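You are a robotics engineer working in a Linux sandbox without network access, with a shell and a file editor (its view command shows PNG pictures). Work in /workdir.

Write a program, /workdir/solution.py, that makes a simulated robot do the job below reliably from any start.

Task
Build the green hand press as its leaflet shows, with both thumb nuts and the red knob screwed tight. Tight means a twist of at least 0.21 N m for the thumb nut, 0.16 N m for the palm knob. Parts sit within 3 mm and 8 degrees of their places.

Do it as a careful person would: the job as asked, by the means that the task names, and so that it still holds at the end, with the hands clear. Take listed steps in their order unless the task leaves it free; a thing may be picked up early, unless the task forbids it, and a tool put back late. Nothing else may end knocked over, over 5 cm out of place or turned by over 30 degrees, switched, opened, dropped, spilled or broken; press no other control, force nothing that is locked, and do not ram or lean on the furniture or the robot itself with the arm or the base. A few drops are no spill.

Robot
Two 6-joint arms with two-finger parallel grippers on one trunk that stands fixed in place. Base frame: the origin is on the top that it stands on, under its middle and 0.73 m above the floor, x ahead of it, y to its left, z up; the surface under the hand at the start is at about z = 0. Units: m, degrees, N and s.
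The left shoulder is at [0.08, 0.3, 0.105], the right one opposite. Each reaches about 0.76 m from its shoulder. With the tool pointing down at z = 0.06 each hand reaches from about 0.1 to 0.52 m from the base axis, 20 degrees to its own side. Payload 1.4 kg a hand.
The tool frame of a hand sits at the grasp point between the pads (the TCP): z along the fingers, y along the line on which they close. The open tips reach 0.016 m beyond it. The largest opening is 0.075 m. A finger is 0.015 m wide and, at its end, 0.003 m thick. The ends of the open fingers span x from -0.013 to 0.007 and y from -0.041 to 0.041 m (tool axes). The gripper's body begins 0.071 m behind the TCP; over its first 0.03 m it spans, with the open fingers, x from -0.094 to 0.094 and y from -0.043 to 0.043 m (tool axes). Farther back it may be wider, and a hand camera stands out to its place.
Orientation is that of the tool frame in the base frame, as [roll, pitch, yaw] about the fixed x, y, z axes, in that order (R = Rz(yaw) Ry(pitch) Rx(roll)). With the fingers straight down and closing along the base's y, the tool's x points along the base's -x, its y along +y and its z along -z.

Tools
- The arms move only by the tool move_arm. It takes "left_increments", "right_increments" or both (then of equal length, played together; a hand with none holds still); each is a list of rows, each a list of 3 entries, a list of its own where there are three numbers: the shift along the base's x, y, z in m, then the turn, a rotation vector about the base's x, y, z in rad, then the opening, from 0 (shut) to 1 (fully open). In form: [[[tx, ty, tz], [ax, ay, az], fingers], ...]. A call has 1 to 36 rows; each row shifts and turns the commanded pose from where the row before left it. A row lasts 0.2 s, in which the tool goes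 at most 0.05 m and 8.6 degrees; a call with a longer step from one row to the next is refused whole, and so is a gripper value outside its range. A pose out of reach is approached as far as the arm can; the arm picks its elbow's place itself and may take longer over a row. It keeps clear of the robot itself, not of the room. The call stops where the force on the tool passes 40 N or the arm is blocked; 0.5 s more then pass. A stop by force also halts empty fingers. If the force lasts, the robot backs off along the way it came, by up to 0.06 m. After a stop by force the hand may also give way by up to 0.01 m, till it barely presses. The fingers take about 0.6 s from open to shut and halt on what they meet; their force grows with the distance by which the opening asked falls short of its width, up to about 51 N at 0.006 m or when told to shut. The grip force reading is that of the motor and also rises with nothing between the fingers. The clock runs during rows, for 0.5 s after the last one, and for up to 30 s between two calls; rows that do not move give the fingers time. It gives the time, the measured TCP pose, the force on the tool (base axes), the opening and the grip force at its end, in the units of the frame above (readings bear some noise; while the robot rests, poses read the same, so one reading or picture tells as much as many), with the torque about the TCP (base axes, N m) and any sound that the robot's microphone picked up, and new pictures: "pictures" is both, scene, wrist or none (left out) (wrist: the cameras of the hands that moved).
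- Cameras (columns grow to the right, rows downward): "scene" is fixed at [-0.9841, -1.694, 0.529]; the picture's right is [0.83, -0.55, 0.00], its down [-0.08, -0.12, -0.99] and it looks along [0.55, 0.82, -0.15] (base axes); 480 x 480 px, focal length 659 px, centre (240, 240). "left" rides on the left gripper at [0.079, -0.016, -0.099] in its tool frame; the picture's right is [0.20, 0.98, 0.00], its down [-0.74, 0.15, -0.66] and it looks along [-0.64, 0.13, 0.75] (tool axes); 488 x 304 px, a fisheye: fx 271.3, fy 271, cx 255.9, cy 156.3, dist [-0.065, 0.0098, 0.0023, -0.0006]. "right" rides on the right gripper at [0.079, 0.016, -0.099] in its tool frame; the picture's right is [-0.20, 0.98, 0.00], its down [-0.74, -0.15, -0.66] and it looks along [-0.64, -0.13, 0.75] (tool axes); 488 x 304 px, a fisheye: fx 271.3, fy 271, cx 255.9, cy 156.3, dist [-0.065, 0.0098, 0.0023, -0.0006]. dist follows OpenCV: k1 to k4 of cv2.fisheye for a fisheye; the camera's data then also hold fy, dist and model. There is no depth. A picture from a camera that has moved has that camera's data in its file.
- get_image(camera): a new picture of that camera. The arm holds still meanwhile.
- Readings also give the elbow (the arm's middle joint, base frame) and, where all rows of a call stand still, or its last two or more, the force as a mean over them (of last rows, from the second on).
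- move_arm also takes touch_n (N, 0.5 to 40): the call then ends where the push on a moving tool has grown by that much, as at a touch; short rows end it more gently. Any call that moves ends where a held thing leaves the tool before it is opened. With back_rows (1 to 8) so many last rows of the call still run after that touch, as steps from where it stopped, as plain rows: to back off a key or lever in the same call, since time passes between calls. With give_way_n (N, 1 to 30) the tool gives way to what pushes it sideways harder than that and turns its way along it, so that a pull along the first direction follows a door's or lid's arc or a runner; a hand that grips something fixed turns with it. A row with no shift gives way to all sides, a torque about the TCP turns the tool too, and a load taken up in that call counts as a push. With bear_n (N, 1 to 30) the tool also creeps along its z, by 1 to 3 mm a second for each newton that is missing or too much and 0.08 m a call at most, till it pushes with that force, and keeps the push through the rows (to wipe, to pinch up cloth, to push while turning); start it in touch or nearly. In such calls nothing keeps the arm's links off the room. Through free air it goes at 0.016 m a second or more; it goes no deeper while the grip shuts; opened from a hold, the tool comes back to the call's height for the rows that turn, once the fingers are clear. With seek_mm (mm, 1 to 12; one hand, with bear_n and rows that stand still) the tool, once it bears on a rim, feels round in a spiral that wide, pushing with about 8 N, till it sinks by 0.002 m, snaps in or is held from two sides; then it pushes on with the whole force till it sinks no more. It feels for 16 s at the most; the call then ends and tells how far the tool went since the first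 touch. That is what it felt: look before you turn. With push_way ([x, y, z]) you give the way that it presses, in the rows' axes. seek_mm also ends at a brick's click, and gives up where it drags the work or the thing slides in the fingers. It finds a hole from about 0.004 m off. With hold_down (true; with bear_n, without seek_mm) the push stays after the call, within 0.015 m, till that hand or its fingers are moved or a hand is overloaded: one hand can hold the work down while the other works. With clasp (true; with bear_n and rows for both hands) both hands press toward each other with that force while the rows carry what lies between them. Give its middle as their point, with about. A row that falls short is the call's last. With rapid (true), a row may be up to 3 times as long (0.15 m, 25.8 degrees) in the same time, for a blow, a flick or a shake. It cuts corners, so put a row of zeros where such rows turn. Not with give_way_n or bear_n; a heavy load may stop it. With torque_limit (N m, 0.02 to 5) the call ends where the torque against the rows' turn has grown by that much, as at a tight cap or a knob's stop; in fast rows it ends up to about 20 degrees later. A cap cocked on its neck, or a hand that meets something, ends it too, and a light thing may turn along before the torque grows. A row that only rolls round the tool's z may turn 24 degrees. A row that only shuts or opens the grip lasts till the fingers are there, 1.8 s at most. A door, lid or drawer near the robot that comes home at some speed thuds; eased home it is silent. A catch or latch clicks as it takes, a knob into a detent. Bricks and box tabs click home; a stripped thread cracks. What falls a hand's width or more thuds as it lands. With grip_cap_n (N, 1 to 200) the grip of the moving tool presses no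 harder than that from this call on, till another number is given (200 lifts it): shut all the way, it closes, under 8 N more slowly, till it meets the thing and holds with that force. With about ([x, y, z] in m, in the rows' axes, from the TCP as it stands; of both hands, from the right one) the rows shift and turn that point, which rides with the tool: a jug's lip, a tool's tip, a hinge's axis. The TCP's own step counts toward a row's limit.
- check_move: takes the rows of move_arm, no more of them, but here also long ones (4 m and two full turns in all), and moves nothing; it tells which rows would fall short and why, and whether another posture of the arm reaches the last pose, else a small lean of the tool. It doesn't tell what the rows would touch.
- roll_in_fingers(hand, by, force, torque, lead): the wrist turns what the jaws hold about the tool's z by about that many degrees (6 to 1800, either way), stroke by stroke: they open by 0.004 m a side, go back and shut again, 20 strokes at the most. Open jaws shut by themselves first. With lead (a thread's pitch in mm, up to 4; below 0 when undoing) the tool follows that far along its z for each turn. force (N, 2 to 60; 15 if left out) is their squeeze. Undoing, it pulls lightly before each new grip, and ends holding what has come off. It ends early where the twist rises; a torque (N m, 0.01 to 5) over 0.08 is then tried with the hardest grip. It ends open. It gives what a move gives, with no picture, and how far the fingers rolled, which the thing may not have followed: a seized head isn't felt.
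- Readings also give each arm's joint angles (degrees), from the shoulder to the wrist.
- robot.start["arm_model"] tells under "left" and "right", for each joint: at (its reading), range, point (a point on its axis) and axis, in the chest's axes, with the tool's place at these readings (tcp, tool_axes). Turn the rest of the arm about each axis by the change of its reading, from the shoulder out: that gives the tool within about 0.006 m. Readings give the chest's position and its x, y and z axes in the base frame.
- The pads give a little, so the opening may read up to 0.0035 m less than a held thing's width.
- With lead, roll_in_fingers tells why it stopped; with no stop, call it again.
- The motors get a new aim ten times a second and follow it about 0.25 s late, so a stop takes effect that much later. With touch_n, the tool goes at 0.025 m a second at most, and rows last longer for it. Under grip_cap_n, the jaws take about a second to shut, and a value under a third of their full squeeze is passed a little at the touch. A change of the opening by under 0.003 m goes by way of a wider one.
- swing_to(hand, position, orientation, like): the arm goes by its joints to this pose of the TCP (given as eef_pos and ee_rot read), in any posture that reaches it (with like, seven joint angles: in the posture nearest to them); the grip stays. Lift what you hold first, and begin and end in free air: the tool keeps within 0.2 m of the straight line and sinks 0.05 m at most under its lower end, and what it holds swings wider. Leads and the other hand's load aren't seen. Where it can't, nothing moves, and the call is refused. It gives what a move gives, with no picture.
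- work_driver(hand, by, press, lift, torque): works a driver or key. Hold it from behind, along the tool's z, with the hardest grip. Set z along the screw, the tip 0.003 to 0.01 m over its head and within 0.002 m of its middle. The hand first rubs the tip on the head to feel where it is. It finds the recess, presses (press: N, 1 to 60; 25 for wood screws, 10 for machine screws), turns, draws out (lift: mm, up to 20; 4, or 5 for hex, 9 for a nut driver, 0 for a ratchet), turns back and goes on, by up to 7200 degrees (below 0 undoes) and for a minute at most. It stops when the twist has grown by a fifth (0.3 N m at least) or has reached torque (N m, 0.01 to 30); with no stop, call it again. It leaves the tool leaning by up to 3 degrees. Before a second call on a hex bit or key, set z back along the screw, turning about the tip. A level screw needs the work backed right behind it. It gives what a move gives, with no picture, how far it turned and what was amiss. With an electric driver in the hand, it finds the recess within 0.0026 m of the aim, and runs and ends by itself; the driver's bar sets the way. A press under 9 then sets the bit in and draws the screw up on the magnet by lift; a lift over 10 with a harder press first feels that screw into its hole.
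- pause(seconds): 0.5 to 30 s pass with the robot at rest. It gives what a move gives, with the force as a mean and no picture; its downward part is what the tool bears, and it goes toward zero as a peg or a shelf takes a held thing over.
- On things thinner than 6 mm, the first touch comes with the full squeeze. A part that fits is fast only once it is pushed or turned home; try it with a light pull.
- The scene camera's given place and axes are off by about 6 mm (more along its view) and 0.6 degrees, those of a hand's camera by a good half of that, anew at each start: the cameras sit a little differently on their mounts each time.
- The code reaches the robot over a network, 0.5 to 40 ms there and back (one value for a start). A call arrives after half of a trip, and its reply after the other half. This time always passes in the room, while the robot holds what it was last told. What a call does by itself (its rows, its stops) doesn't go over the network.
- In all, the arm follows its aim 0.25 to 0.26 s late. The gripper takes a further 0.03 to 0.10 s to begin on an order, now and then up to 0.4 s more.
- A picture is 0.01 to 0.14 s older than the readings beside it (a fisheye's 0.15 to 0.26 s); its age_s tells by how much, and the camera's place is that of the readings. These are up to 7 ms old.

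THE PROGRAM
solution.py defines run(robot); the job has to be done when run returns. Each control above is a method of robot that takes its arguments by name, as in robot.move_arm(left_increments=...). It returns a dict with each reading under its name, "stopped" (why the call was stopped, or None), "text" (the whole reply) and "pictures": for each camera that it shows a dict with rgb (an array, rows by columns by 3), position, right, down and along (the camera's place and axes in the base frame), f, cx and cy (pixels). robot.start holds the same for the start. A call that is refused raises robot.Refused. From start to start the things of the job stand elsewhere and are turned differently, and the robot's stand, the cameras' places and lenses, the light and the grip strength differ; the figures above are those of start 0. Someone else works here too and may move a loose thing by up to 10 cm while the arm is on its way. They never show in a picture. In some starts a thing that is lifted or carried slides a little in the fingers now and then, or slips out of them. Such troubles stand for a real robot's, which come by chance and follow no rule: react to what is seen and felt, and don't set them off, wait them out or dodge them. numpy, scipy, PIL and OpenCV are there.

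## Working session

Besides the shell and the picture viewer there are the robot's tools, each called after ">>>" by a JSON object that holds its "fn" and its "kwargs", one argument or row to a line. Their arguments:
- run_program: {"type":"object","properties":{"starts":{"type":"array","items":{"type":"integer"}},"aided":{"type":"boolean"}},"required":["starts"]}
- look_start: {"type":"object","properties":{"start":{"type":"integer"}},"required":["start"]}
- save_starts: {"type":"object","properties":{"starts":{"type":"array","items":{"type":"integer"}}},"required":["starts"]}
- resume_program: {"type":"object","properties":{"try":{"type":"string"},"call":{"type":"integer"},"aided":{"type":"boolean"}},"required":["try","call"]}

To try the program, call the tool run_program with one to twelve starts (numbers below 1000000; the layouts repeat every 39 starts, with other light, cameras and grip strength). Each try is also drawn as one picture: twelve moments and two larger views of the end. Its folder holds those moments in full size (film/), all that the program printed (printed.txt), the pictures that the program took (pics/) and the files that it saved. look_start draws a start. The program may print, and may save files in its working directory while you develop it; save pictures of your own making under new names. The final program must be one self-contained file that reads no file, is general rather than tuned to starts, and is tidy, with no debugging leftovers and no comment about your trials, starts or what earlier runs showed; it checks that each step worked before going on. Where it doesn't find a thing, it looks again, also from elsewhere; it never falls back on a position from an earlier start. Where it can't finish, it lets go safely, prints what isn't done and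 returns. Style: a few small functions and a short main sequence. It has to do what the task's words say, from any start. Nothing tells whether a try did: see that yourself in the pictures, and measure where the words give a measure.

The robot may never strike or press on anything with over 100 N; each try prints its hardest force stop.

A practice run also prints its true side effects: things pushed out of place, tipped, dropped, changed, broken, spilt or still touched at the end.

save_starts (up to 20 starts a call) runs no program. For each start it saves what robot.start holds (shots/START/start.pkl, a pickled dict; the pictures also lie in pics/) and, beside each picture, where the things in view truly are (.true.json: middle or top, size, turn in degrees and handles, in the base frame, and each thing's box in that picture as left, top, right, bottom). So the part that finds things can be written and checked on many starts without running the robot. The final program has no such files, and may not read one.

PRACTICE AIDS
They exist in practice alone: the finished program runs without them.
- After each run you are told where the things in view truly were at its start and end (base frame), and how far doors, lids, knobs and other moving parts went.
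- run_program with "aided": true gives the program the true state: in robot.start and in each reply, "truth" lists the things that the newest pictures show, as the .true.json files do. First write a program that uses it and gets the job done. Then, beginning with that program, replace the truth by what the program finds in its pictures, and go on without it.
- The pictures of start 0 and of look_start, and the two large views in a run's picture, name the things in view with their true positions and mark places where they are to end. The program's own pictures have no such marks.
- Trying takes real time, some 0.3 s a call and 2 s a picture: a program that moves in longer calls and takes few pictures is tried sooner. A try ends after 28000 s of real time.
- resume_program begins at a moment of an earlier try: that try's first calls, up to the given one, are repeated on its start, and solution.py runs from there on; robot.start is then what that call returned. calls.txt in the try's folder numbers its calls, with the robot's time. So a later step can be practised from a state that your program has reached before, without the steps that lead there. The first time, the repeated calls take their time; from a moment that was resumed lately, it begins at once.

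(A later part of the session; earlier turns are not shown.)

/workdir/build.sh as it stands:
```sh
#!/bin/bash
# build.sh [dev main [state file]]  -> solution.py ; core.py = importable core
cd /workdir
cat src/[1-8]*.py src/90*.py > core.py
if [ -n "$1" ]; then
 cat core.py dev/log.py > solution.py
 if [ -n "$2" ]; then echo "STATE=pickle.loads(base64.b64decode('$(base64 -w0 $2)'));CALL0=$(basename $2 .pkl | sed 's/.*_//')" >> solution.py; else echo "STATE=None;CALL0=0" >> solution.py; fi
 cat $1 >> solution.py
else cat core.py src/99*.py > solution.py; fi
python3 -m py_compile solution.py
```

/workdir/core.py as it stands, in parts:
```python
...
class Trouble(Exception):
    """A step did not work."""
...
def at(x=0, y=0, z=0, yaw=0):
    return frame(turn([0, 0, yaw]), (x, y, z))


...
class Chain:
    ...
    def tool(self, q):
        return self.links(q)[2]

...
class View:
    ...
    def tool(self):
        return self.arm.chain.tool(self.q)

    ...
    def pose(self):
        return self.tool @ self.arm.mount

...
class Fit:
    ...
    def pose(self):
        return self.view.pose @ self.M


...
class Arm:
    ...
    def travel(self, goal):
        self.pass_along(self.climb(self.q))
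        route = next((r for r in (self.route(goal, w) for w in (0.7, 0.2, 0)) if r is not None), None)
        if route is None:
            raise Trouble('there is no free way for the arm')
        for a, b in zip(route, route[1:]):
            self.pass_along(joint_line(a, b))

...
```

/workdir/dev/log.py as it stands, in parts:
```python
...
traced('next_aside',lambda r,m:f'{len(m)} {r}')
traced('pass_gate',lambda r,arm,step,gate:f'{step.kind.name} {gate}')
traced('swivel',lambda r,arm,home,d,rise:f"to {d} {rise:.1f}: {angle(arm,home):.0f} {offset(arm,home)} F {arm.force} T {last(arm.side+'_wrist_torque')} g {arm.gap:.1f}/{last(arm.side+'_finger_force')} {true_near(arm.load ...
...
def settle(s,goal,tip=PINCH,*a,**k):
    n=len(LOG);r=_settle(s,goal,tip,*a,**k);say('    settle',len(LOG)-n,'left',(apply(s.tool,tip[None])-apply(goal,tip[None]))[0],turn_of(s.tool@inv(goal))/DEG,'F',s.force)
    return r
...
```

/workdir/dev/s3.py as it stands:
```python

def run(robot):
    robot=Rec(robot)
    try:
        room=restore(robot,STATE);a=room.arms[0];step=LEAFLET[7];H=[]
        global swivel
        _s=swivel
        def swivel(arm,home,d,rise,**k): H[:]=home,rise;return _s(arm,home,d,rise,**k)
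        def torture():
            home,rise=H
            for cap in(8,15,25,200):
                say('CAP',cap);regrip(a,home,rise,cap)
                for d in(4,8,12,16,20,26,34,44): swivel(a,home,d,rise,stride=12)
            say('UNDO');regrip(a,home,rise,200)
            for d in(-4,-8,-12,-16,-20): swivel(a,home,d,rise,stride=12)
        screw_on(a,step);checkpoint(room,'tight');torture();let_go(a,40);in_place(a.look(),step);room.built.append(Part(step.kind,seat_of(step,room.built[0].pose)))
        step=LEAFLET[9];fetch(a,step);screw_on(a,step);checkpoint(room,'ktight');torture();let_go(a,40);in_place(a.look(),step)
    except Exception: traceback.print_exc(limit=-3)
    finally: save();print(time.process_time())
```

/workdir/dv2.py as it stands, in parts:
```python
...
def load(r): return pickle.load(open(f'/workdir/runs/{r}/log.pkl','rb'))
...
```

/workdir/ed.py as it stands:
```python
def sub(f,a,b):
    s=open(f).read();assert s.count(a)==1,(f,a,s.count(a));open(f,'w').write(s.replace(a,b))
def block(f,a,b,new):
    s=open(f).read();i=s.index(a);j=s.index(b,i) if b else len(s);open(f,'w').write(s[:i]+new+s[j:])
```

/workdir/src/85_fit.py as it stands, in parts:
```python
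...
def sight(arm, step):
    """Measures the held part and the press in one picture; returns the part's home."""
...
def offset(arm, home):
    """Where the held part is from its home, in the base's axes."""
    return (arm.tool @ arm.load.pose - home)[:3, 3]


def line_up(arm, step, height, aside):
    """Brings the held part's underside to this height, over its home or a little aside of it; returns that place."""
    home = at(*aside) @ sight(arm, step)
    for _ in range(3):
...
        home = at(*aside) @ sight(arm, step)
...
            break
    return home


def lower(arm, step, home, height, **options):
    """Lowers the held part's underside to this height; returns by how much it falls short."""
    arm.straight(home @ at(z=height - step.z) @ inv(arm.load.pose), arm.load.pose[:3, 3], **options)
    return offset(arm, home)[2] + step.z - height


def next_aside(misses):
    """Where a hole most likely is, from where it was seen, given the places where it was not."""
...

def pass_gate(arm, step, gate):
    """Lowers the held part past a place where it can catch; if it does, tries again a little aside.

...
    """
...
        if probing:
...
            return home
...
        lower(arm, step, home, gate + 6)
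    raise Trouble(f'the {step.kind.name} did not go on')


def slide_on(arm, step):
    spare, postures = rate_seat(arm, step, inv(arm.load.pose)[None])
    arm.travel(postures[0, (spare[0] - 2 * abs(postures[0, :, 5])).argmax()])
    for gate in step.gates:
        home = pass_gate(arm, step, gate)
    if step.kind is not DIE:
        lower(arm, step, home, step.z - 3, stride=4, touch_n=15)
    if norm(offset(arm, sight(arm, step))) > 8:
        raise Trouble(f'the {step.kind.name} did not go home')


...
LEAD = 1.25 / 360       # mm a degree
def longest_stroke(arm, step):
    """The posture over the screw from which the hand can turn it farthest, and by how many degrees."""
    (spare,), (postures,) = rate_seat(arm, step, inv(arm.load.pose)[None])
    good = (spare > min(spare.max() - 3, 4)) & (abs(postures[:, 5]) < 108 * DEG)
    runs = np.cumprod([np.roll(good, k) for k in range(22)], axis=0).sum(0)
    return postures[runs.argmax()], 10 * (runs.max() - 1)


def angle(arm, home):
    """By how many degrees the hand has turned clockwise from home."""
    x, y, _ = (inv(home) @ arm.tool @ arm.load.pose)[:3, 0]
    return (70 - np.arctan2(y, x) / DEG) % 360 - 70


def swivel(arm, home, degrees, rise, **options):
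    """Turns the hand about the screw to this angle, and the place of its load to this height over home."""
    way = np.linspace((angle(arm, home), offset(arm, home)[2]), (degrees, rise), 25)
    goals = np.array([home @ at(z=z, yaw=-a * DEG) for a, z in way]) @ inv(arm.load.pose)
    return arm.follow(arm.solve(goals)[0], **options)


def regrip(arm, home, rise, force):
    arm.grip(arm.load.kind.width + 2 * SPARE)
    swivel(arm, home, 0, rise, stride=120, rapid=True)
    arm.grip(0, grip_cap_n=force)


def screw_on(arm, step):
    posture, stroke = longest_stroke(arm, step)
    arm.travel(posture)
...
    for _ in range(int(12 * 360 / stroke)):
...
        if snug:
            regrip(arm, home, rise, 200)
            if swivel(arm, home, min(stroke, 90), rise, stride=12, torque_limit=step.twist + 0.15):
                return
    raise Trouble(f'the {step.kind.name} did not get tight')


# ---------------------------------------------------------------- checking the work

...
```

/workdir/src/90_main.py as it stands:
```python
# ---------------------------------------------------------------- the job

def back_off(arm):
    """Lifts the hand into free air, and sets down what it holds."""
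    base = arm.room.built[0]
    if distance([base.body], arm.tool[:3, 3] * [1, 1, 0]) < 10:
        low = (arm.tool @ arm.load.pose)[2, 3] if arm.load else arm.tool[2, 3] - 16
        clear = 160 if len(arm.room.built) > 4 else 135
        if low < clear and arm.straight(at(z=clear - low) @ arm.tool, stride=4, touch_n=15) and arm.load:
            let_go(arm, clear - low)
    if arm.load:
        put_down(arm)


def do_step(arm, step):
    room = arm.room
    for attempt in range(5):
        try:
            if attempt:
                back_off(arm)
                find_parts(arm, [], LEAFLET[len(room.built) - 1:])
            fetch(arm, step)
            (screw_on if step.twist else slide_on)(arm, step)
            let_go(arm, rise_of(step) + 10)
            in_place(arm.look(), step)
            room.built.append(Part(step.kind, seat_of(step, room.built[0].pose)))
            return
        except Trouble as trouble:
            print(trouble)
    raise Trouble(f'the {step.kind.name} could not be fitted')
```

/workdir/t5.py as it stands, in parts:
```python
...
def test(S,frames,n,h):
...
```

```bash
cd /workdir; grep -v "fit \|settle\|swivel to 0 " runs/024_start3/dev.txt | sed 's/array//g; s/  */ /g; s/ in hand.*//' | cut -c1-170 | head -170
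```

```text
[2] -> longest_stroke [-25.52 11.19 85.67 82.34 5.24 99.29] 210
[5] -> next_aside 0 [0. 0.]
[7] -> sight [ 0.08 -0.87 133.13 -0.04 -0.16 0.02] F [-0.9 0.5 -2. ] true (([349., 131., 142.]), 40.0, 5) t679.1
[11] -> sight [ 1.95 0.44 125. 0.59 -0.13 -0.04] F [ 0. 0.2 -0.1] true (([350., 133., 134.]), 40.0, 5) t684.7
[16] -> sight [ -0.11 0.22 123.12 0.38 0.07 -0.02] F [ 0.5 -0.4 0.3] true (([349., 132., 132.]), 40.0, 5) t695.6
[17] -> lower to 117 short -0.3 [ -1. 0.63 116.69 0.52 0.21 -0.01] F [0.4 0.1 0.3] true (([348., 132., 126.]), 40.0, 5) t697.5
[18] -> lower to 113 short 1.0 [ -0.4 1.26 113.99 0.59 0.14 -0. ] F [0.8 0.3 4.5] true (([348., 133., 123.]), 40.0, 5) t698.6
[19] -> lower to 110 short 3.3 [ -0.57 1.4 113.25 -0.19 -0.06 0.13] F [ 0.2 1.9 10.6] true (([348., 133., 123.]), 40.0, 5) t700.0
[20] -> swivel to 60 2.3: 59 [-1.58 0.76 5.3 ] F [-0.7 2.6 3.7] T [0.04, 0.09, 0.04] g 26.6/55.8 (([348., 133., 123.]), -19.0, 4) t702.3
[21] -> swivel to 60 14.3: 60 [ 1.62 -1.46 15.01] F [-1.7 0.4 -1.4] T [0.02, 0.0, 0.03] g 26.6/56.3 (([351., 130., 132.]), -19.0, 5) t703.6
[23] -> lower to 127 short -1.0 [ 0.23 -2.99 126. -0.32 0.22 -0.27] F [ 0. -0.6 -1.6] true (([350., 129., 134.]), 40.0, 4) t706.9
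[23] -> next_aside 1 [0.5 0. ]
[25] -> sight [ -1. -3.81 126.22 -0.3 0.22 -0.06] F [-0.6 0.9 -1.6] true (([350., 129., 135.]), 40.0, 4) t708.0
[29] -> sight [ 1.44 0.42 123.57 0.1 -0.07 -0.03] F [ 1.6 -0.5 -0.2] true (([350., 133., 132.]), 40.0, 5) t715.8
[32] -> sight [ 1.36 -0.32 123.43 0.23 0.11 -0.05] F [1.5 0.3 0. ] true (([350., 133., 132.]), 40.0, 5) t720.3
[35] -> sight [ 0.38 -0.03 123.43 0.15 0.13 -0. ] F [ 1.4 0. -0.5] true (([349., 132., 132.]), 40.0, 5) t724.9
[36] -> lower to 117 short 1.8 [ 0.15 0.15 118.81 -0.21 -0.08 0.06] F [ 1. -0.6 7.1] true (([350., 132., 128.]), 40.0, 5) t726.9
[37] -> lower to 113 short 4.9 [ -0.6 -0.4 117.93 -0.77 -0.21 0.02] F [-0.2 2.1 15.7] true (([350., 132., 128.]), 40.0, 5) t728.3
[38] -> swivel to 60 6.9: 59 [-2.37 -3.2 10.41] F [-1.8 0. 5.8] T [0.03, 0.02, 0.04] g 26.6/56.3 (([347., 128., 128.]), -18.0, 5) t730.6
[39] -> swivel to 60 18.9: 59 [ 1.69 -1.79 18.51] F [-0.8 0.1 -1. ] T [0.0, 0.01, 0.06] g 26.6/56.3 (([351., 130., 135.]), -19.0, 5) t732.0
[41] -> lower to 127 short -0.7 [ 0.68 -2.27 126.29 -0.41 0.26 -0.44] F [ 0.4 -0.5 -0.8] true (([351., 131., 135.]), 40.0, 4) t735.2
[41] -> next_aside 2 [ 0.25 -1.5 ]
[43] -> sight [ 1.13 -2.87 126.45 -0.46 0.23 -0. ] F [ 0.5 -0.1 -0.7] true (([351., 131., 135.]), 40.0, 4) t736.3
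[46] -> sight [ 0.39 -1.61 123.6 0.1 -0.07 0. ] F [-0.1 -0.8 0.4] true (([350., 131., 132.]), 40.0, 5) t740.8
[49] -> sight [ -0.99 -1.9 123.05 0.25 -0.07 -0.03] F [ 0.5 -1.5 0.4] true (([349., 130., 131.]), 40.0, 5) t745.5
[50] -> lower to 117 short 1.9 [ -0.28 0.44 118.88 0.1 -0.07 0.06] F [ 0.8 -0.9 5.7] true (([349., 130., 128.]), 40.0, 5) t747.4
[51] -> lower to 113 short 4.9 [ -1.06 -0.18 117.89 -0.39 -0.27 0.02] F [-0.3 1.1 12.9] true (([348., 130., 128.]), 40.0, 5) t748.8
[52] -> swivel to 60 6.9: 59 [-4.25 -2.69 10.22] F [-2.3 0.9 6.3] T [0.04, -0.01, 0.05] g 26.3/55.9 (([345., 128., 128.]), -19.0, 4) t751.1
[53] -> swivel to 60 18.9: 59 [ 1.64 -2.55 18.4 ] F [-1.6 1.4 -1.8] T [-0.02, -0.03, 0.04] g 26.3/55.7 (([351., 128., 135.]), -19.0, 5) t752.5
[55] -> lower to 127 short -1.1 [ -1.15 -1.75 125.93 -0.39 0.13 -0.57] F [ 0.8 0.2 -0.1] true (([349., 129., 134.]), 39.0, 4) t755.7
[55] -> next_aside 3 [0. 1.75]
[57] -> sight [ -1.33 -3.35 126.66 -0.41 0.13 -0.04] F [ 1. -0.8 -2.2] true (([349., 129., 134.]), 39.0, 4) t756.8
[63] -> sight [ 1.24 0.79 123.19 -0. -0.12 -0.07] F [-0.3 -0.2 0. ] true (([350., 134., 132.]), 39.0, 5) t770.7
[64] -> lower to 117 short 1.8 [ -0.7 0.05 118.84 -0.15 -0.25 -0.09] F [0.7 1. 7.1] true (([349., 134., 128.]), 39.0, 5) t772.8
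[65] -> lower to 113 short 5.4 [ -1.13 -0.34 118.36 -0.29 -0.25 -0.2 ] F [ 0.6 1.3 13. ] true (([349., 134., 128.]), 39.0, 5) t774.1
[66] -> swivel to 60 7.4: 59 [-1.6 -3.68 10.15] F [-0.3 -0.6 4.2] T [0.04, 0.01, 0.03] g 26.3/55.6 (([348., 130., 128.]), -20.0, 5) t776.4
[67] -> swivel to 60 19.4: 59 [ 0.68 -1.69 19.78] F [-1.3 0.3 -0.4] T [-0.05, -0.01, 0.01] g 26.3/56.2 (([350., 133., 137.]), -20.0, 5) t777.8
[69] -> lower to 127 short 0.1 [ -1.12 -2.42 127.12 -0.42 0.17 -0.29] F [ 0.6 0. -0.9] true (([350., 132., 136.]), 39.0, 4) t781.0
[69] -> next_aside 4 [ 2. -0.5]
[71] -> sight [ 0.27 -0.16 127.23 -0.48 0.13 0.01] F [ 0.8 0.3 -0.1] true (([350., 132., 136.]), 39.0, 4) t782.1
[74] -> sight [ 1.16 -2.35 125.12 -0.03 0.1 -0.04] F [ 0.9 0.1 -0.5] true (([351., 131., 134.]), 39.0, 5) t786.6
[78] -> sight [ 2.55 -1.21 124.25 -0. 0.1 0.01] F [ 0.2 0. -0.5] true (([352., 132., 133.]), 39.0, 5) t794.3
[84] -> sight [ 2.62 -1.63 122.28 -0.01 -0.05 0.01] F [ 0.9 -0.3 0.4] true (([352., 132., 130.]), 39.0, 5) t808.3
[85] -> lower to 117 short 2.2 [ 0.98 -0.21 119.15 -0.29 -0.19 -0.01] F [0.6 0.7 6.2] true (([352., 132., 128.]), 39.0, 5) t810.0
[86] -> lower to 113 short 5.4 [ 0.16 -0.62 118.36 -0.86 -0.18 0.05] F [ 0. 1.7 14.8] true (([352., 132., 128.]), 39.0, 5) t811.6
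[87] -> swivel to 60 7.4: 59 [-2.59 -3.19 10.59] F [-1.2 -0.8 7. ] T [0.05, -0.02, 0.05] g 26.3/56.4 (([349., 128., 128.]), -19.0, 5) t813.9
[88] -> swivel to 60 19.4: 59 [ 0.61 -1.11 19.42] F [-0.5 0. -1.2] T [-0.04, 0.0, 0.03] g 26.3/55.9 (([352., 131., 136.]), -20.0, 5) t815.3
[90] -> lower to 127 short -0.3 [ 0.99 -0.8 126.7 -0.36 0.29 -0.4 ] F [ 1.6 -0.4 0. ] true (([353., 132., 135.]), 39.0, 4) t818.6
[90] -> next_aside 5 [1.5 1.75]
[92] -> sight [ 2.94 -2.13 126.8 -0.33 0.36 -0.02] F [ 0.8 0. -0.7] true (([353., 132., 135.]), 39.0, 4) t819.6
[97] -> sight [ 2.08 0.81 125.27 -0.08 -0.16 0.02] F [ 0.5 -0.3 -0.1] true (([351., 134., 133.]), 39.0, 5) t830.5
[98] -> lower to 117 short 2.8 [ 0.51 0.96 119.8 -0.16 -0.24 0.11] F [ 1.2 -0.1 4. ] true (([350., 135., 128.]), 39.0, 5) t832.6
[99] -> lower to 113 short 6.0 [ -0.59 0.3 118.97 -0.51 -0.3 0.08] F [ 0.3 1.8 13.2] true (([350., 134., 128.]), 39.0, 5) t834.2
[100] -> swivel to 60 8.0: 59 [-1.18 -3.83 11.12] F [-1.5 0.6 3.7] T [0.02, -0.02, 0.04] g 26.3/55.6 (([349., 130., 128.]), -20.0, 5) t836.7
[101] -> swivel to 60 20.0: 59 [ 0.78 -1.48 20.84] F [-1.6 1.3 -1.2] T [0.01, 0.0, 0.01] g 26.3/56.8 (([351., 132., 137.]), -21.0, 5) t838.1
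[103] -> lower to 127 short 0.7 [ -0.29 -1.53 127.65 -0.29 0.18 -0.48] F [ 1.3 -0.8 -0.5] true (([351., 133., 136.]), 38.0, 5) t841.4
[103] -> next_aside 6 [ 1.25 -1.75]
[105] -> sight [ 1.91 -0.46 126.88 -0.21 0.28 0.01] F [ 0.9 -0.2 0.5] true (([351., 133., 136.]), 38.0, 5) t842.4
[109] -> sight [ 1.11 -2.62 124.97 -0.14 -0.1 -0.04] F [ 1.9 -1.1 0.4] true (([350., 131., 133.]), 38.0, 5) t850.1
[112] -> sight [ 0.34 -1.71 124.83 -0.17 -0.11 -0.05] F [0.3 1.1 0.2] true (([350., 131., 133.]), 38.0, 5) t854.8
[113] -> lower to 117 short 2.5 [ 0.35 0.51 119.53 -0.17 -0.11 -0.05] F [1. 0.1 6.5] true (([350., 131., 128.]), 38.0, 5) t856.7
[114] -> lower to 113 short 5.4 [ -0.16 0.35 118.39 -0.52 -0.03 0.12] F [-1.2 1.5 15.1] true (([350., 131., 128.]), 38.0, 5) t858.2
[115] -> swivel to 60 7.4: 59 [-2.46 -2.56 11.33] F [-1. 0.4 4.5] T [-0.02, 0.02, 0.06] g 26.3/55.7 (([348., 128., 128.]), -21.0, 5) t860.6
[116] -> swivel to 60 19.4: 59 [ 1.73 -2.08 20.76] F [-2.2 0.5 -1.2] T [-0.02, -0.02, 0.03] g 26.3/56.1 (([352., 129., 137.]), -21.0, 5) t861.9
[118] -> lower to 127 short -0.2 [ -0.72 -1.03 126.8 -0.37 0.38 -0.45] F [1.4 0. 0.2] true (([350., 130., 135.]), 37.0, 4) t865.2
[118] -> next_aside 7 [-2. -1.5]
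[120] -> sight [ -0.22 -2.99 126.59 -0.32 0.37 -0. ] F [ 0. -0.3 -0.5] true (([350., 130., 135.]), 37.0, 4) t866.2
[126] -> sight [ -2.07 -1.6 121.79 -0.06 0.01 0.01] F [ 0.5 -0.8 -0.9] true (([348., 130., 130.]), 37.0, 5) t880.2
[129] -> sight [ -3.24 -0.06 124.94 0.05 -0.07 -0.02] F [ 0.5 -0.8 -0.1] true (([346., 131., 133.]), 37.0, 5) t884.9
[130] -> lower to 117 short 2.1 [ -0.18 1.2 119.15 0.05 -0.07 0.08] F [ 1.2 -0.6 3.9] true (([346., 131., 127.]), 37.0, 5) t886.9
[131] -> lower to 113 short 5.1 [ -1.1 0.77 118.14 -0.37 -0.2 0.04] F [-0.9 1.5 11.8] true (([346., 131., 127.]), 37.0, 5) t888.4
[132] -> swivel to 60 7.1: 59 [-4.35 -0.34 10.57] F [-2.6 0.6 7.2] T [0.05, -0.03, 0.02] g 26.3/56.7 (([343., 130., 128.]), -21.0, 4) t890.7
[133] -> swivel to 60 19.1: 59 [ 1.78 -1.36 19.89] F [-1.6 0.6 -0.9] T [-0.01, 0.0, -0.01] g 26.3/56.3 (([349., 129., 136.]), -22.0, 5) t892.1
[135] -> lower to 127 short -0.4 [ -0.23 -0.76 126.58 -0.5 0.34 -0.65] F [ 1.2 -0.3 0.2] true (([348., 130., 134.]), 37.0, 4) t895.4
[135] -> next_aside 8 [-1.25 -2.5 ]
[137] -> sight [ -2.86 -1.36 125.71 -0.58 0.16 -0.05] F [ 1.3 -0.9 -0.3] true (([348., 130., 134.]), 37.0, 4) t896.4
[141] -> sight [ -2.52 -2.01 123.91 0.11 0.22 0.01] F [ 0.7 -0.3 -0.5] true (([347., 130., 132.]), 36.0, 5) t904.1
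[142] -> lower to 117 short 1.7 [ -1. 0.26 118.7 0.18 0.29 -0.09] F [-0.4 0.7 9.2] true (([346., 130., 127.]), 36.0, 5) t906.1
[143] -> lower to 113 short 5.2 [ -0.6 0.55 118.19 -0.67 0.02 0.14] F [-0.2 2. 15.1] true (([346., 130., 127.]), 37.0, 5) t907.4
[144] -> swivel to 60 7.2: 59 [-5.34 -1.27 10.67] F [-1.7 0.6 6.5] T [0.04, 0.0, 0.08] g 26.3/56.1 (([342., 129., 128.]), -22.0, 4) t909.8
[145] -> swivel to 60 19.2: 59 [ 1.72 -2.3 19.26] F [-1.6 1.6 -1.2] T [0.0, -0.01, 0.02] g 26.3/55.9 (([349., 127., 136.]), -23.0, 5) t911.1
[147] -> lower to 127 short -1.3 [ -0.16 -1.49 125.66 -0.31 0.35 -0.52] F [ 1.7 -0.3 -0.2] true (([348., 129., 133.]), 36.0, 4) t914.4
[147] -> next_aside 9 [1.5 1.25]
[149] -> sight [ -2.34 -2.79 125.1 -0.24 0.46 -0.03] F [ 2.1 -0.1 0.1] true (([348., 129., 133.]), 36.0, 4) t915.5
[153] -> sight [ 1.77 0.12 122.97 0.05 0.13 -0.04] F [ 1.2 -0.8 -0.3] true (([351., 134., 131.]), 36.0, 5) t923.3
[154] -> lower to 117 short 2.3 [ -1.03 0.61 119.25 -0.23 -0.01 -0.07] F [0.2 1.1 7.1] true (([349., 134., 128.]), 36.0, 5) t925.0
[155] -> lower to 113 short 5.5 [ -1.47 0.18 118.54 -0.59 -0.21 -0.1 ] F [-0.1 2.4 14.7] true (([349., 134., 128.]), 36.0, 5) t926.6
[156] -> swivel to 60 7.5: 59 [-2.5 -4.01 10.91] F [-1.3 0.5 3.2] T [0.03, 0.04, 0.04] g 26.3/55.9 (([348., 129., 128.]), -23.0, 5) t928.9
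[157] -> swivel to 60 19.5: 60 [ 0.96 -2.96 20. ] F [-1.3 1.3 -1.2] T [-0.02, 0.03, 0.02] g 26.3/56.0 (([351., 130., 136.]), -24.0, 5) t930.3
[159] -> lower to 127 short 0.5 [ -0.3 -2.44 127.49 -0.29 0.33 -0.56] F [ 1.2 -0.8 0. ] true (([351., 132., 135.]), 35.0, 5) t933.6
[159] -> next_aside 10 [ 0.5 -3. ]
[161] -> sight [ 1.54 -2.01 127.58 -0.24 0.3 0.01] F [ 1.1 -0.2 -0.5] true (([351., 132., 135.]), 35.0, 5) t934.6
[166] -> sight [ -1.14 -3.93 125. 0.03 0.16 -0.02] F [ 1.7 0.2 -0.5] true (([349., 129., 133.]), 35.0, 5) t945.5
[169] -> sight [ -0.49 -2.13 124.36 0.03 0.14 -0.04] F [ 1.4 -0.4 0.3] true (([349., 131., 132.]), 35.0, 5) t950.1
[170] -> lower to 117 short 2.9 [ -0.26 0.03 119.93 -0.18 -0.07 -0.17] F [0.9 0.4 7.7] true (([349., 130., 128.]), 35.0, 5) t952.0
[171] -> lower to 113 short 6.3 [ 0.11 -0. 119.34 -0.61 -0.34 -0.11] F [ 0.4 1.4 13.7] true (([349., 130., 128.]), 35.0, 5) t953.6
[172] -> swivel to 60 8.3: 59 [-1.76 -2.2 11.82] F [-1. -0.3 2.6] T [0.05, 0.02, 0.01] g 26.3/55.7 (([348., 126., 128.]), -23.0, 5) t955.9
[173] -> swivel to 60 20.3: 59 [ 2.07 -1.98 21.45] F [-2.2 0.2 -1. ] T [-0.01, -0.01, 0.03] g 26.3/56.1 (([352., 127., 137.]), -24.0, 5) t957.3
[175] -> lower to 127 short 0.8 [ -0.67 -0.95 127.75 -0.1 0.42 -0.34] F [ 0.9 -1.3 -0.5] true (([349., 129., 135.]), 35.0, 5) t960.6
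[175] -> next_aside 11 [-2.5 1.75]
[177] -> sight [ -1.76 -4.02 127.28 -0.07 0.47 -0.06] F [ 0.9 -0.2 -0.4] true (([349., 129., 135.]), 35.0, 5) t961.6
[183] -> sight [ -1.92 2.44 123.2 -0.15 -0.21 -0.07] F [ 1.2 -0.5 -0.1] true (([346., 134., 131.]), 35.0, 5) t975.6
[184] -> lower to 117 short 1.9 [ -0.5 -0.65 118.92 -0.23 -0.28 -0.08] F [-0.8 0.8 3.5] true (([346., 134., 128.]), 35.0, 5) t977.6
[185] -> lower to 113 short 3.2 [ 0.6 -1.06 116.2 -0.22 -0.14 0.03] F [0.2 0.2 0.4] true (([347., 133., 125.]), 35.0, 5) t979.0
[186] -> swivel to 60 5.2: 59 [ 0.54 -1.32 6.58] F [-1.4 -0.7 -1.4] T [0.02, 0.01, 0.0] g 26.3/55.9 (([348., 133., 123.]), -24.0, 5) t981.3
[187] -> swivel to 60 17.2: 59 [ 3.06 -1.67 19.12] F [-1.5 0.5 -1.7] T [-0.03, -0.02, 0.0] g 26.3/55.9 (([350., 133., 136.]), -25.0, 5) t982.8
[189] -> lower to 127 short 0.3 [ 0.15 -2.31 127.31 -0.64 0.27 -0.69] F [ 0.9 0.6 -0.5] true (([348., 133., 135.]), 34.0, 5) t986.0
[189] -> next_aside 12 [2.25 1.25]
[191] -> sight [ -0.12 0.46 127.3 -0.57 0.4 -0.04] F [ 0.5 -0.6 0.1] true (([348., 133., 135.]), 34.0, 5) t987.1
[195] -> sight [ 2.24 -0.02 124.25 -0.15 -0.14 -0.04] F [ 1.4 -0.4 0.9] true (([351., 134., 132.]), 34.0, 5) t994.8
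[196] -> lower to 117 short 2.2 [ -0.74 0.06 119.18 -0.29 -0.14 -0.05] F [ 1.9 -0.3 6.7] true (([350., 134., 128.]), 34.0, 5) t996.8
[197] -> lower to 113 short 5.8 [ -0.21 0.3 118.76 -0.64 -0.2 0.12] F [-0.2 1.3 12.3] true (([350., 134., 128.]), 34.0, 5) t998.4
[198] -> swivel to 60 7.8: 59 [-0.25 -3.52 11.34] F [-1.4 0.5 2.3] T [0.03, 0.02, 0.06] g 26.3/55.6 (([351., 129., 128.]), -25.0, 5) t1000.7
[199] -> swivel to 60 19.8: 59 [ 1.48 -3.07 21.38] F [-0.4 2. -0.4] T [-0.04, 0.0, 0.01] g 26.3/56.1 (([353., 130., 138.]), -25.0, 5) t1002.0
[201] -> lower to 127 short 0.6 [ 0.06 -0.96 127.56 -0.43 0.13 -0.45] F [ 0.9 -1.6 0.1] true (([351., 133., 136.]), 33.0, 5) t1005.3
[201] -> next_aside 13 [-1.25 3. ]
[203] -> sight [ 2.13 -0.93 127.59 -0.45 0.13 0.01] F [ 1.2 -0.9 -0.2] true (([351., 133., 136.]), 33.0, 5) t1006.4
[206] -> sight [ -0.39 2.61 126.57 -0.06 -0.12 -0.02] F [ 1. 0.2 -0.1] true (([347., 135., 133.]), 33.0, 5) t1011.0
[207] -> lower to 117 short 3.2 [ -0.31 -0. 120.16 -0.42 -0.32 0.14] F [-0.1 0.2 7.1] true (([347., 136., 128.]), 34.0, 5) t1013.2
[208] -> lower to 113 short 6.6 [ -1.1 -0.69 119.57 -0.98 -0.31 0.1 ] F [-1.7 1.4 11.8] true (([347., 136., 128.]), 34.0, 5) t1014.8
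[209] -> swivel to 60 8.6: 59 [-0.4 -2.39 10.65] F [-1.8 0. -0.6] T [-0.03, -0.03, 0.0] g 26.3/56.6 (([348., 134., 126.]), -25.0, 5) t1017.1
[210] -> swivel to 60 20.6: 59 [ 2.07 -2.66 21.23] F [-1.8 0.9 -2.2] T [-0.04, -0.03, 0.03] g 26.3/56.2 (([350., 133., 137.]), -26.0, 6) t1018.4
[212] -> lower to 127 short 1.1 [ -1.26 -0.9 128.06 -0.33 0.29 -0.53] F [ 1. -0.6 0.5] true (([347., 135., 135.]), 33.0, 5) t1021.7
[212] -> next_aside 14 [ 2.25 -2.5 ]
[214] -> sight [ -0.42 2.94 126.88 -0.35 0.32 -0.01] F [ 1.1 -0.8 0.2] true (([347., 135., 135.]), 33.0, 5) t1022.7
[220] -> sight [ 0.18 -2.74 123.57 -0.04 -0.05 -0.01] F [-0.1 -1.7 -0.7] true (([350., 130., 132.]), 33.0, 5) t1036.7
[226] -> sight [ 1.92 -2. 125.8 -0.05 -0.06 -0. ] F [ 0.4 -0.3 -1.2] true (([351., 132., 134.]), 33.0, 5) t1050.8
[232] -> sight [ 2.48 -4.12 125.06 -0.1 -0.26 -0.06] F [ 0.1 -0.8 0.2] true (([352., 130., 133.]), 33.0, 5) t1064.6
[233] -> lower to 117 short 2.6 [ 0.01 -0.13 119.65 -0.45 -0.33 -0.09] F [ 1.5 1. 10.3] true (([351., 130., 128.]), 33.0, 6) t1066.8
[234] -> lower to 113 short 5.8 [ -0.8 -0.76 118.81 -0.81 -0.25 -0.01] F [-0.9 1.8 14.4] true (([351., 130., 128.]), 33.0, 5) t1068.3
[235] -> swivel to 60 7.8: 59 [-5.74 -4.17 11.42] F [-2.2 1.3 7.4] T [0.05, 0.01, 0.03] g 26.3/56.2 (([346., 126., 128.]), -26.0, 5) t1070.7
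[236] -> swivel to 60 19.8: 60 [ 0.7 -3.24 20.97] F [-0.5 0.3 -1.6] T [-0.02, 0.0, 0.02] g 26.3/56.1 (([352., 127., 137.]), -27.0, 5) t1072.0
[238] -> lower to 127 short -1.3 [ -1.41 -1.01 125.73 -0.3 0.36 -0.55] F [ 2. -0.8 0. ] true (([350., 130., 133.]), 32.0, 5) t1075.3
[238] -> next_aside 15 [-1. -1.5]
[240] -> sight [ 0.04 -3.67 125.2 -0.31 0.36 0.01] F [ 1. -0.5 -0.1] true (([350., 130., 133.]), 32.0, 5) t1076.3
[246] -> sight [ -1.45 -0.31 126.6 0.02 -0.04 -0.05] F [0.3 0. 0. ] true (([348., 132., 133.]), 32.0, 5) t1090.3
[247] -> lower to 117 short 1.1 [ -0.05 1.02 118.05 0.3 -0.05 -0.03] F [ 0.9 -0.2 1.6] true (([347., 132., 125.]), 32.0, 5) t1092.5
[248] -> lower to 113 short 2.7 [ 0.38 1.31 115.69 0.29 -0.33 -0.04] F [-0.5 0.8 3.5] true (([348., 133., 123.]), 32.0, 6) t1093.8
[249] -> swivel to 60 4.7: 59 [-0.75 2.07 7.12] F [-0.7 1. 4. ] T [0.02, 0.02, 0.04] g 26.3/55.9 (([348., 133., 123.]), -27.0, 5) t1096.2
[250] -> swivel to 60 16.7: 60 [ 1.91 -0.33 17.2 ] F [-1.6 0.9 -1.1] T [-0.01, 0.0, 0.05] g 26.3/56.2 (([350., 130., 133.]), -27.0, 5) t1097.5
[252] -> lower to 127 short -0.0 [ 1.18 -2.14 126.98 -0.69 0.1 -0.4 ] F [ 1.8 0. -0.2] true (([350., 130., 134.]), 32.0, 5) t1100.8
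[252] PRINT 23.031236096
```

```bash
cd /workdir
python3 - <<'E'
from ed import *
block('src/85_fit.py','def pass_gate','def slide_on','''def pass_gate(arm, step, gate):
    """Lowers the held part past a place where it can catch; if it does, tries again a little aside.

    A part that has caught is at a known height, which tells how far off the camera is along its line of sight.
    A screwed part goes in only a short way, so it is first made to catch.
    """
    misses, drifts = [], []
    for attempt in range(16):
        aside = np.r_[next_aside(misses), 0] + (np.mean(drifts, 0) if drifts else 0)
        probing = step.twist and not attempt
        home = line_up(arm, step, gate + 3, aside + 5 * arm.tool[:3, 1] * bool(probing))
        if probing:
            lower(arm, step, home, gate - 6, stride=2)
        elif lower(arm, step, home, gate - 4, stride=2) < 3 and lower(arm, step, home, gate - 8, stride=2) < (
                3.7 if drifts else 2.5):
            return home
        seen = offset(arm, sight(arm, step))
        ray = (arm.tool @ arm.load.pose - arm.view.pose)[:3, 3]
        drifts.append(ray / ray[2] * np.clip(seen[2] + step.z - gate, -4, 2.5))
        misses.append((seen - drifts[-1])[:2])
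        lower(arm, step, home, gate + 6)
    raise Trouble(f'the {step.kind.name} did not go on')


''')
sub('src/85_fit.py',"pass_gate(arm, step, gate, lambda home: lower(arm, step, home, gate - 8, stride=2) < 2.5)","pass_gate(arm, step, gate)")
block('src/85_fit.py','def catch_thread','def regrip','')
block('src/85_fit.py','def screw_on','# ---------------------------------------------------------------- checking','''def screw_on(arm, step):
    posture, stroke = longest_stroke(arm, step)
    arm.travel(posture)
    home = pass_gate(arm, step, step.gates[0])
    home, rise, lowest = at(*offset(arm, home)) @ home, 4, -3
    for _ in range(int(12 * 360 / stroke)):
        regrip(arm, home, rise, 15)
        snug = swivel(arm, home, stroke, rise - 2.5, stride=120, rapid=True, torque_limit=0.13)
        rise = max(rise - angle(arm, home) * LEAD, lowest)
        if snug:
            regrip(arm, home, rise, 200)
            if swivel(arm, home, min(stroke, 90), rise, stride=12, torque_limit=step.twist + 0.15):
                return
    raise Trouble(f'the {step.kind.name} did not get tight')


''')
sub('src/85_fit.py','''    for _ in range(3):
        arm.settle(home @ at(z=height - step.z) @ inv(arm.load.pose), arm.load.pose[:3, 3])
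        home = at(*aside) @ sight(arm, step)
        if norm(offset(arm, home)[:2]) < 0.9:''','''    for _ in range(3):
        arm.settle(home @ at(z=height - step.z) @ inv(arm.load.pose), arm.load.pose[:3, 3], 0.9)
        home = at(*aside) @ sight(arm, step)
        if norm(offset(arm, home)[:2]) < 1.2:''')
sub('dev/log.py',"lambda r,arm,step,gate,e:","lambda r,arm,step,gate:")
E
./build.sh dev/s3.py runs/019_start3/state_over7_395.pkl
cat > lg.sh <<'E'
#!/bin/bash
# lg.sh run 'exclude regex' [width]
grep -v "$2" /workdir/runs/$1/dev.txt | sed 's/array//g; s/np.float[0-9]*//g; s/  */ /g; s/\[ /[/g; s/\. *\]/]/g; s/\.,/,/g; s/-> //; s/[()]//g; s/stopped: move_arm stopped in//; s/; the commanded.*//' | cut -c1-${3:-150}
E
chmod +x lg.sh
```

```text
(no output)
```

>>> {"fn": "resume_program", "kwargs": {
  "try": "019_start3",
  "call": 395,
  "aided": true
}}

```text
start 3: the program ran to its end; ended at 1111 s after 241 calls; force stops 0; side effects: cp knob is still touched; picture: runs/025_start3/film.png
truly, at the start (base frame, m): brass die middle [0.411, 0.416, 0.008], turned -171.0 degrees; press ram middle [0.455, 0.293, 0.045], turned -108.0 degrees; press bridge middle [0.467, 0.009, 0.006], turned 69.0 degrees; return spring middle [0.258, 0.424, 0.025], turned -34.0 degrees; stop collar middle [0.277, 0.167, 0.006], turned 154.0 degrees; return spring middle [0.247, 0.296, 0.025], turned 141.0 degrees; stop collar middle [0.157, 0.193, 0.006], turned -45.0 degrees; thumb nut middle [0.426, 0.164, 0.007], turned 12.0 degrees; thumb nut middle [0.294, 0.028, 0.007], turned -142.0 degrees; palm knob middle [0.293, -0.115, 0.015], turned 149.0 degrees; separator drum middle [0.455, -0.254, 0.031], turned -86.0 degrees; orange rotor middle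 [0.273, -0.262, 0.013], turned -70.0 degrees; rotor nut middle [0.243, -0.357, 0.007], turned 90.0 degrees; catch cup middle [0.468, -0.482, 0.028], turned 90.0 degrees; gate rest middle [0.238, -0.452, 0.007], turned 0.0 degrees; hand press leaflet middle [0.626, 0.162, 0.133], turned -93.0 degrees
truly, at the end (base frame, m): brass die middle [0.348, 0.188, 0.026], turned 90.0 degrees; press ram middle [0.347, 0.188, 0.103], turned -90.0 degrees; press bridge middle [0.348, 0.188, 0.102], turned 90.0 degrees; return spring middle [0.348, 0.133, 0.043], turned 45.0 degrees; return spring middle [0.348, 0.244, 0.043], turned -170.0 degrees; stop collar middle [0.348, 0.243, 0.088], turned -23.0 degrees; thumb nut middle [0.348, 0.133, 0.114], turned -13.0 degrees; thumb nut middle [0.294, 0.028, 0.007], turned -142.0 degrees; palm knob middle [0.345, 0.188, 0.15], turned -171.0 degrees; orange rotor middle [0.273, -0.262, 0.013], turned -70.0 degrees; rotor nut middle [0.243, -0.357, 0.007], turned 90.0 degrees; hand press leaflet middle [0.626, 0.162, 0.133], turned -93.0 degrees; gate rest middle [0.238, -0.452, 0.007], turned 0.0 degrees; separator drum middle [0.455, -0.254, 0.031], turned -86.0 degrees; catch cup middle [0.468, -0.482, 0.028], turned 90.0 degrees; feed hopper middle [0.398, -0.587, 0.023], turned 90.0 degrees
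Traceback (most recent call last):
  File "solution.py", line 1167, in swivel
    return arm.follow(arm.solve(goals)[0], **options)
           ~~~~~~~~~~^^^^^^^^^^^^^^^^^^^^^^^^^^^^^^^^
  File "solution.py", line 707, in follow
    stop = self.send(self.as_read.tool(path[i:i + 33]), **options)
  File "solution.py", line 725, in send
    raise Trouble(f'the {name} slipped out of the fingers')
<run_path>.Trouble: the knob slipped out of the fingers
[241] 12.260515952
```

```bash
cd /workdir; ./lg.sh 025_start3 "fit \|settle\|swivel to 0 \|sight" 200 | sed 's/swivel to//; s/F \[[^]]* \([^ ]*\)\] T \[[^]]*, \([^ ]*\)\]/Fz \1 Tz \2/' | cut -c1-130 | head -175
```

```text
[2] longest_stroke [-25.52 11.19 85.67 82.34 5.24 99.29] 210
[5] next_aside 0 [0. 0]
[15] lower to 115 short 4.0 [0.06 0.24 118.96 -0.03 -0.03 -0.09] F [-1.2 1.2 9.8] true [344, 134, 127], 40.0, 5 t695.8
[18] lower to 127 short 0.5 [1.81 -2.14 127.49 -0.53 -0.38 -0.14] F [-1.2 0.5 -0.2] true [347, 132, 135], 40.0, 5 t698.1
[18] next_aside 1 [0. 0]
[25] lower to 117 short -0.7 [-0.53 1.02 116.3 0.07 0.04 0.05] F [1.1 -0.2 1.6] true [348, 133, 123], 40.0, 5 t709.1
[26] lower to 113 short 2.8 [-0.84 0.78 115.84 -0.14 -0.02 0.03] F [0.9 0.6 8.4] true [348, 133, 123], 40.0, 5 t710.2
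[26] pass_gate thumb nut 121
[30]  210 1.5: 209 [0.45 -0.78 2.93] Fz 6.5 Tz 0.01 g 27.2/9.5 [348, 133, 121], -168.0, 0 t717.2
[34]  210 0.8: 209 [0.42 -0.8 2.61] Fz 3.4 Tz 0.06 g 27.4/10.7 [348, 133, 121], -16.0, 0 t725.9
[38]  210 0.1: 209 [0.89 -0.24 1.22] Fz 2.4 Tz 0.03 g 27.4/11.2 [348, 133, 120], 135.0, 0 t734.6
[42]  210 -0.7: 209 [0.5 -0.79 1.03] Fz 4.3 Tz 0.04 g 27.4/15.0 [348, 133, 119], -73.0, 0 t743.7
[46]  210 -1.4: 209 [0.36 -0.71 0.61] Fz 6.2 Tz 0.01 g 27.4/12.1 [348, 133, 118], 79.0, 0 t752.4
[50]  210 -2.1: 208 [0.89 -0.29 -0.1 ] Fz 2.9 Tz 0.02 g 27.4/11.0 [348, 133, 118], -127.0, 0 t761.4
[54]  210 -2.8: 208 [0.52 -0.8 -1.4 ] Fz 2.6 Tz 0.04 g 27.4/11.9 [348, 133, 117], 29.0, 0 t770.1
[58]  210 -3.6: 209 [0.03 -1.14 -2.68] Fz 4 Tz 0.05 g 26.9/15.4 [348, 133, 116], -175.0, 0 t779.1
[62]  210 -4.3: 208 [1.09 -0.14 -1.99] Fz 6 Tz 0.04 g 26.9/12.2 [348, 133, 116], -22.0, 0 t788.0
[66]  210 -5.0: 208 [1.23 0.26 -3.91] Fz 1.4 Tz 0.05 g 26.9/11.9 [348, 133, 115], 128.0, 0 t797.0
[70]  row 9 left hand: the torque grew by the amount asked
[70]  210 -5.5: 117 [0.36 1.72 -3.61] Fz 2 Tz -0.03 g 27.2/11.4 [348, 133, 115], 32.0, 0 t804.9
[75]  90 -3.0: 79 [-2.21 -0.69 -2.8 ] Fz 6.9 Tz 0.76 g 26.3/55.6 [348, 133, 114], -12.0, 0 t820.0
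[79]  row 8 left hand: the torque grew by the amount asked
[79]  210 -5.5: 114 [1.68 0.28 -4.48] Fz 0.6 Tz -0.07 g 27.4/12.1 [348, 133, 114], -12.0, 0 t828.7
[83]  row 5 left hand: the torque grew by the amount asked
[83]  90 -3.0: -2 [-0.06 -1.59 -2.99] Fz 0.1 Tz 0.1 g 26.9/56.1 [348, 133, 114], -12.0, 0 t834.5
[83] CAP 8
[87]  4 -3.0: 3 [0.61 0.78 -2.98] Fz 0.2 Tz 0.12 g 27.7/8.0 [348, 133, 114], -12.0, 0 t840.3
[88]  8 -3.0: 7 [0.41 0.33 -3] Fz -0.1 Tz 0.04 g 27.7/6.4 [348, 133, 114], -12.0, 0 t841.7
[89]  12 -3.0: 11 [0.38 0.43 -3.23] Fz 0 Tz 0.06 g 27.4/5.3 [348, 133, 114], -12.0, 0 t843.0
[90]  16 -3.0: 15 [0.37 0.17 -3.07] Fz 0.4 Tz 0.05 g 27.2/4.4 [348, 133, 114], -12.0, 0 t844.4
[91]  20 -3.0: 19 [0.69 0.67 -2.94] Fz -0.1 Tz 0.07 g 27.2/4.7 [348, 133, 114], -12.0, 0 t845.7
[92]  26 -3.0: 25 [0.72 1.14 -2.94] Fz 0.7 Tz 0.09 g 27.4/6.3 [348, 133, 114], -12.0, 0 t847.3
[93]  34 -3.0: 33 [0.6 0.84 -3.04] Fz 1.9 Tz 0.04 g 27.7/7.5 [348, 133, 114], -12.0, 0 t849.1
[94]  44 -3.0: 43 [0.85 0.48 -3.81] Fz -0.3 Tz 0.03 g 27.4/4.7 [348, 133, 114], -12.0, 0 t851.0
[94] CAP 15
[98]  4 -3.0: 3 [0.48 -0.04 -4.72] Fz -0.4 Tz 0.15 g 27.4/12.0 [348, 133, 114], -12.0, 0 t856.4
[99]  8 -3.0: 7 [0.38 0.05 -4.58] Fz -0.5 Tz 0.08 g 27.4/11.4 [348, 133, 114], -12.0, 0 t857.7
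[100]  12 -3.0: 11 [0.04 -0.49 -4.68] Fz 0.6 Tz 0.07 g 27.2/10.2 [348, 133, 114], -12.0, 0 t859.0
[101]  16 -3.0: 15 [0.31 0. -4.52] Fz -0.3 Tz 0.03 g 26.9/9.4 [348, 133, 114], -12.0, 0 t860.4
[102]  20 -3.0: 18 [0.92 0.89 -4.3 ] Fz 0.8 Tz 0.19 g 26.9/15.2 [348, 133, 114], -12.0, 0 t861.7
[103]  26 -3.0: 24 [0.68 0.44 -4.17] Fz 0.1 Tz 0.21 g 27.2/16.7 [348, 133, 114], -12.0, 0 t863.3
[104]  34 -3.0: 32 [0.05 -0.59 -4.07] Fz -0.4 Tz 0.15 g 27.4/18.5 [348, 133, 114], -12.0, 0 t865.2
[105]  44 -3.0: 43 [1.57 0.45 -4.04] Fz -2.3 Tz 0.04 g 26.9/15.8 [348, 133, 114], -12.0, 0 t867.1
[105] CAP 25
[109]  4 -3.0: 2 [0.23 -0.34 -3.38] Fz -0.2 Tz 0.2 g 27.4/21.8 [348, 133, 114], -12.0, 0 t872.3
[110]  8 -3.0: 6 [0.09 -0.32 -3.19] Fz 0.4 Tz 0.21 g 27.2/20.8 [348, 133, 114], -12.0, 0 t873.6
[111]  12 -3.0: 10 [-0.05 -0.68 -3.45] Fz 0.1 Tz 0.15 g 26.9/21.6 [348, 133, 114], -12.0, 0 t875.5
[112]  16 -3.0: 15 [-0.14 -0.5 -3.33] Fz 2.1 Tz 0.09 g 26.6/21.2 [348, 133, 114], -12.0, 0 t877.4
[113]  20 -3.0: 18 [-0.01 -0.31 -3.39] Fz 0 Tz 0.25 g 26.6/21.6 [348, 133, 114], -12.0, 0 t878.7
[114]  26 -3.0: 23 [0.24 0.06 -3.49] Fz -0.6 Tz 0.35 g 26.9/23.6 [348, 133, 114], -12.0, 0 t880.5
[115]  34 -3.0: 32 [0.5 0.27 -4.17] Fz 1 Tz 0.29 g 27.4/25.7 [348, 133, 114], -12.0, 0 t882.4
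[116]  44 -3.0: 43 [1.83 0.29 -3.82] Fz 0.4 Tz 0.09 g 26.9/22.4 [348, 133, 114], -12.0, 0 t884.6
[116] CAP 200
[120]  4 -3.0: 1 [0.01 -2.12 -5.2 ] Fz -0.1 Tz 0.41 g 27.2/55.8 [348, 133, 114], -12.0, 0 t889.4
[121]  8 -3.0: 3 [-0.43 -2.55 -5.13] Fz 0.5 Tz 0.74 g 27.2/56.0 [348, 133, 114], -12.0, 0 t890.9
[122]  12 -3.0: 7 [-0.45 -1.95 -5.26] Fz 0.8 Tz 0.68 g 26.9/55.8 [348, 133, 114], -13.0, 0 t892.7
[123]  16 -3.0: 12 [-0.5 -1.5 -4.86] Fz -3 Tz 0.53 g 26.6/56.0 [348, 133, 114], -13.0, 0 t894.4
[124]  20 -3.0: 17 [-0.13 -0.75 -4.84] Fz -3 Tz 0.45 g 26.3/56.4 [348, 133, 114], -13.0, 0 t896.2
[125]  26 -3.0: 20 [0.2 -0.22 -4.7 ] Fz -2.5 Tz 0.78 g 26.3/56.5 [348, 133, 114], -13.0, 0 t897.9
[126]  34 -3.0: 28 [-0.32 -0.96 -4.87] Fz -1.7 Tz 0.95 g 26.9/56.0 [348, 133, 114], -14.0, 0 t900.0
[127]  44 -3.0: 39 [-1.63 -2.04 -4.62] Fz -2.4 Tz 0.63 g 26.9/56.4 [348, 133, 114], -15.0, 0 t902.6
[127] UNDO
[131]  -4 -3.0: -0 [-0.56 -3.22 -4.26] Fz 0.8 Tz -0.6 g 26.9/55.8 [348, 133, 114], -14.0, 0 t907.3
[132]  -8 -3.0: -4 [-0.49 -2.67 -4.09] Fz 1 Tz -0.58 g 26.9/55.7 [348, 133, 114], -14.0, 0 t908.9
[133]  -12 -3.0: -9 [-0.41 -3. -4.11] Fz -0.3 Tz -0.4 g 26.6/56.1 [348, 133, 114], -14.0, 0 t910.4
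[134]  -16 -3.0: -13 [-0.06 -3.86 -3.76] Fz 1 Tz -0.59 g 26.3/56.2 [348, 133, 114], -13.0, 0 t912.0
[135]  -20 -3.0: -14 [0.74 -2.48 -3.86] Fz 1.4 Tz -0.56 g 26.3/55.6 [348, 133, 114], -13.0, 0 t913.3
[135] let_go
[139] in_place thumb nut 0.7967173843722509, 0.7327061427780852, [-0.38, -0.03, -1.29, -0. , -0. , 0] true [348, 133, 114], -13.0,
[140] choose_grip knob [292.5 -120] merit 9.5 pitch 5 at [-1.2 -1.43 18.87] q [-57.54 50.58 42.36 87.6 5.61 101.72] direct True
[143] locate [293.75 -116.81 0.73 0.01 -0. -0] true [293, -115, 15], 149.0, 0
[144] pick knob
[146] locate [292.53 -116.29 0.93 0.03 -0.03 -0] true [293, -115, 15], 149.0, 0
[153] longest_stroke [-16.72 6.43 85.21 87.6 5.39 100.58] 210
[157] next_aside 0 [0. 0]
[166] lower to 141 short 2.2 [-0.44 -0.83 143.17 -0.8 -0.2 -0.08] F [-1.1 1.6 9] true [344, 185, 161], -171.0, 2 t958.2
[169] lower to 153 short -3.2 [1.53 -0.98 149.81 -2.01 -0.82 0.2 ] F [-0.7 0.2 -2.1] true [345, 185, 167], -171.0, 3 t960.6
[169] next_aside 1 [0. 0]
[182] lower to 143 short 3.8 [-0.35 -1.11 146.78 -0.44 -0.05 -0.12] F [-1.8 1. 10.5] true [349, 188, 162], -171.0, 2 t985.3
[185] lower to 153 short -2.6 [-0.26 -0.59 150.42 -1.08 -0.39 -0.09] F [0.6 -0.6 -0.6] true [348, 188, 164], -171.0, 2 t987.8
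[185] next_aside 2 [-0.75 0.5 ]
[191] lower to 143 short 0.0 [-1.69 -0.78 143.03 0.1 0.23 -0.28] F [-1. 1. -0.1] true [347, 188, 157], -171.0, 1 t995.5
[192] lower to 139 short 3.3 [-1.85 0.11 142.3 -0.19 0.1 -0.11] F [1. 0.6 12.1] true [346, 188, 157], -171.0, 1 t996.9
[192] pass_gate knob 147
[196]  210 1.5: 208 [2.87 -0.53 1.65] Fz 0.8 Tz 0.03 g 38.9/11.1 [349, 188, 156], -17.0, 0 t1004.0
[200]  210 0.8: 208 [3.69 0.76 1.43] Fz 1.8 Tz 0.01 g 38.9/14.4 [348, 188, 156], 136.0, 0 t1013.6
[204]  210 0.1: 208 [2.42 0.47 0.23] Fz 1.2 Tz 0.01 g 38.9/13.6 [348, 188, 155], -72.0, 0 t1023.1
[208]  210 -0.7: 208 [2.54 -0.51 -0.06] Fz 4 Tz 0.05 g 38.9/13.5 [348, 188, 154], 80.0, 0 t1032.3
[212]  210 -1.4: 208 [3.64 0.85 -0.38] Fz 1.1 Tz 0.05 g 38.9/13.9 [348, 188, 154], -129.0, 0 t1041.2
[216]  210 -2.1: 208 [3.62 0.91 -1.97] Fz 2.3 Tz 0.08 g 39.5/10.2 [349, 188, 153], 24.0, 0 t1050.6
[220]  210 -2.8: 209 [2.96 0.74 -2.04] Fz 2.5 Tz 0.03 g 39.5/14.3 [348, 188, 152], 176.0, 0 t1060.2
[224]  210 -3.6: 209 [2.8 0.21 -2.84] Fz 4.7 Tz 0.04 g 39.5/12.9 [348, 188, 151], -32.0, 0 t1069.4
[228]  210 -4.3: 208 [3.01 0.99 -3.13] Fz 5.1 Tz 0.05 g 39.5/14.2 [348, 188, 151], 120.0, 0 t1078.8
[232]  210 -5.0: 209 [3.74 0.94 -4.27] Fz 2.5 Tz 0.05 g 39.5/14.5 [349, 188, 150], -88.0, 0 t1087.7
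[236]  row 5 left hand: the torque grew by the amount asked
[236]  210 -5.5: 70 [-0.15 0.55 -4.45] Fz 1.8 Tz -0.17 g 39.5/14.1 [348, 188, 150], -154.0, 0 t1095.8
[241]  row 14 left hand: the held thing left the tool
[241] PRINT 12.260515952
```

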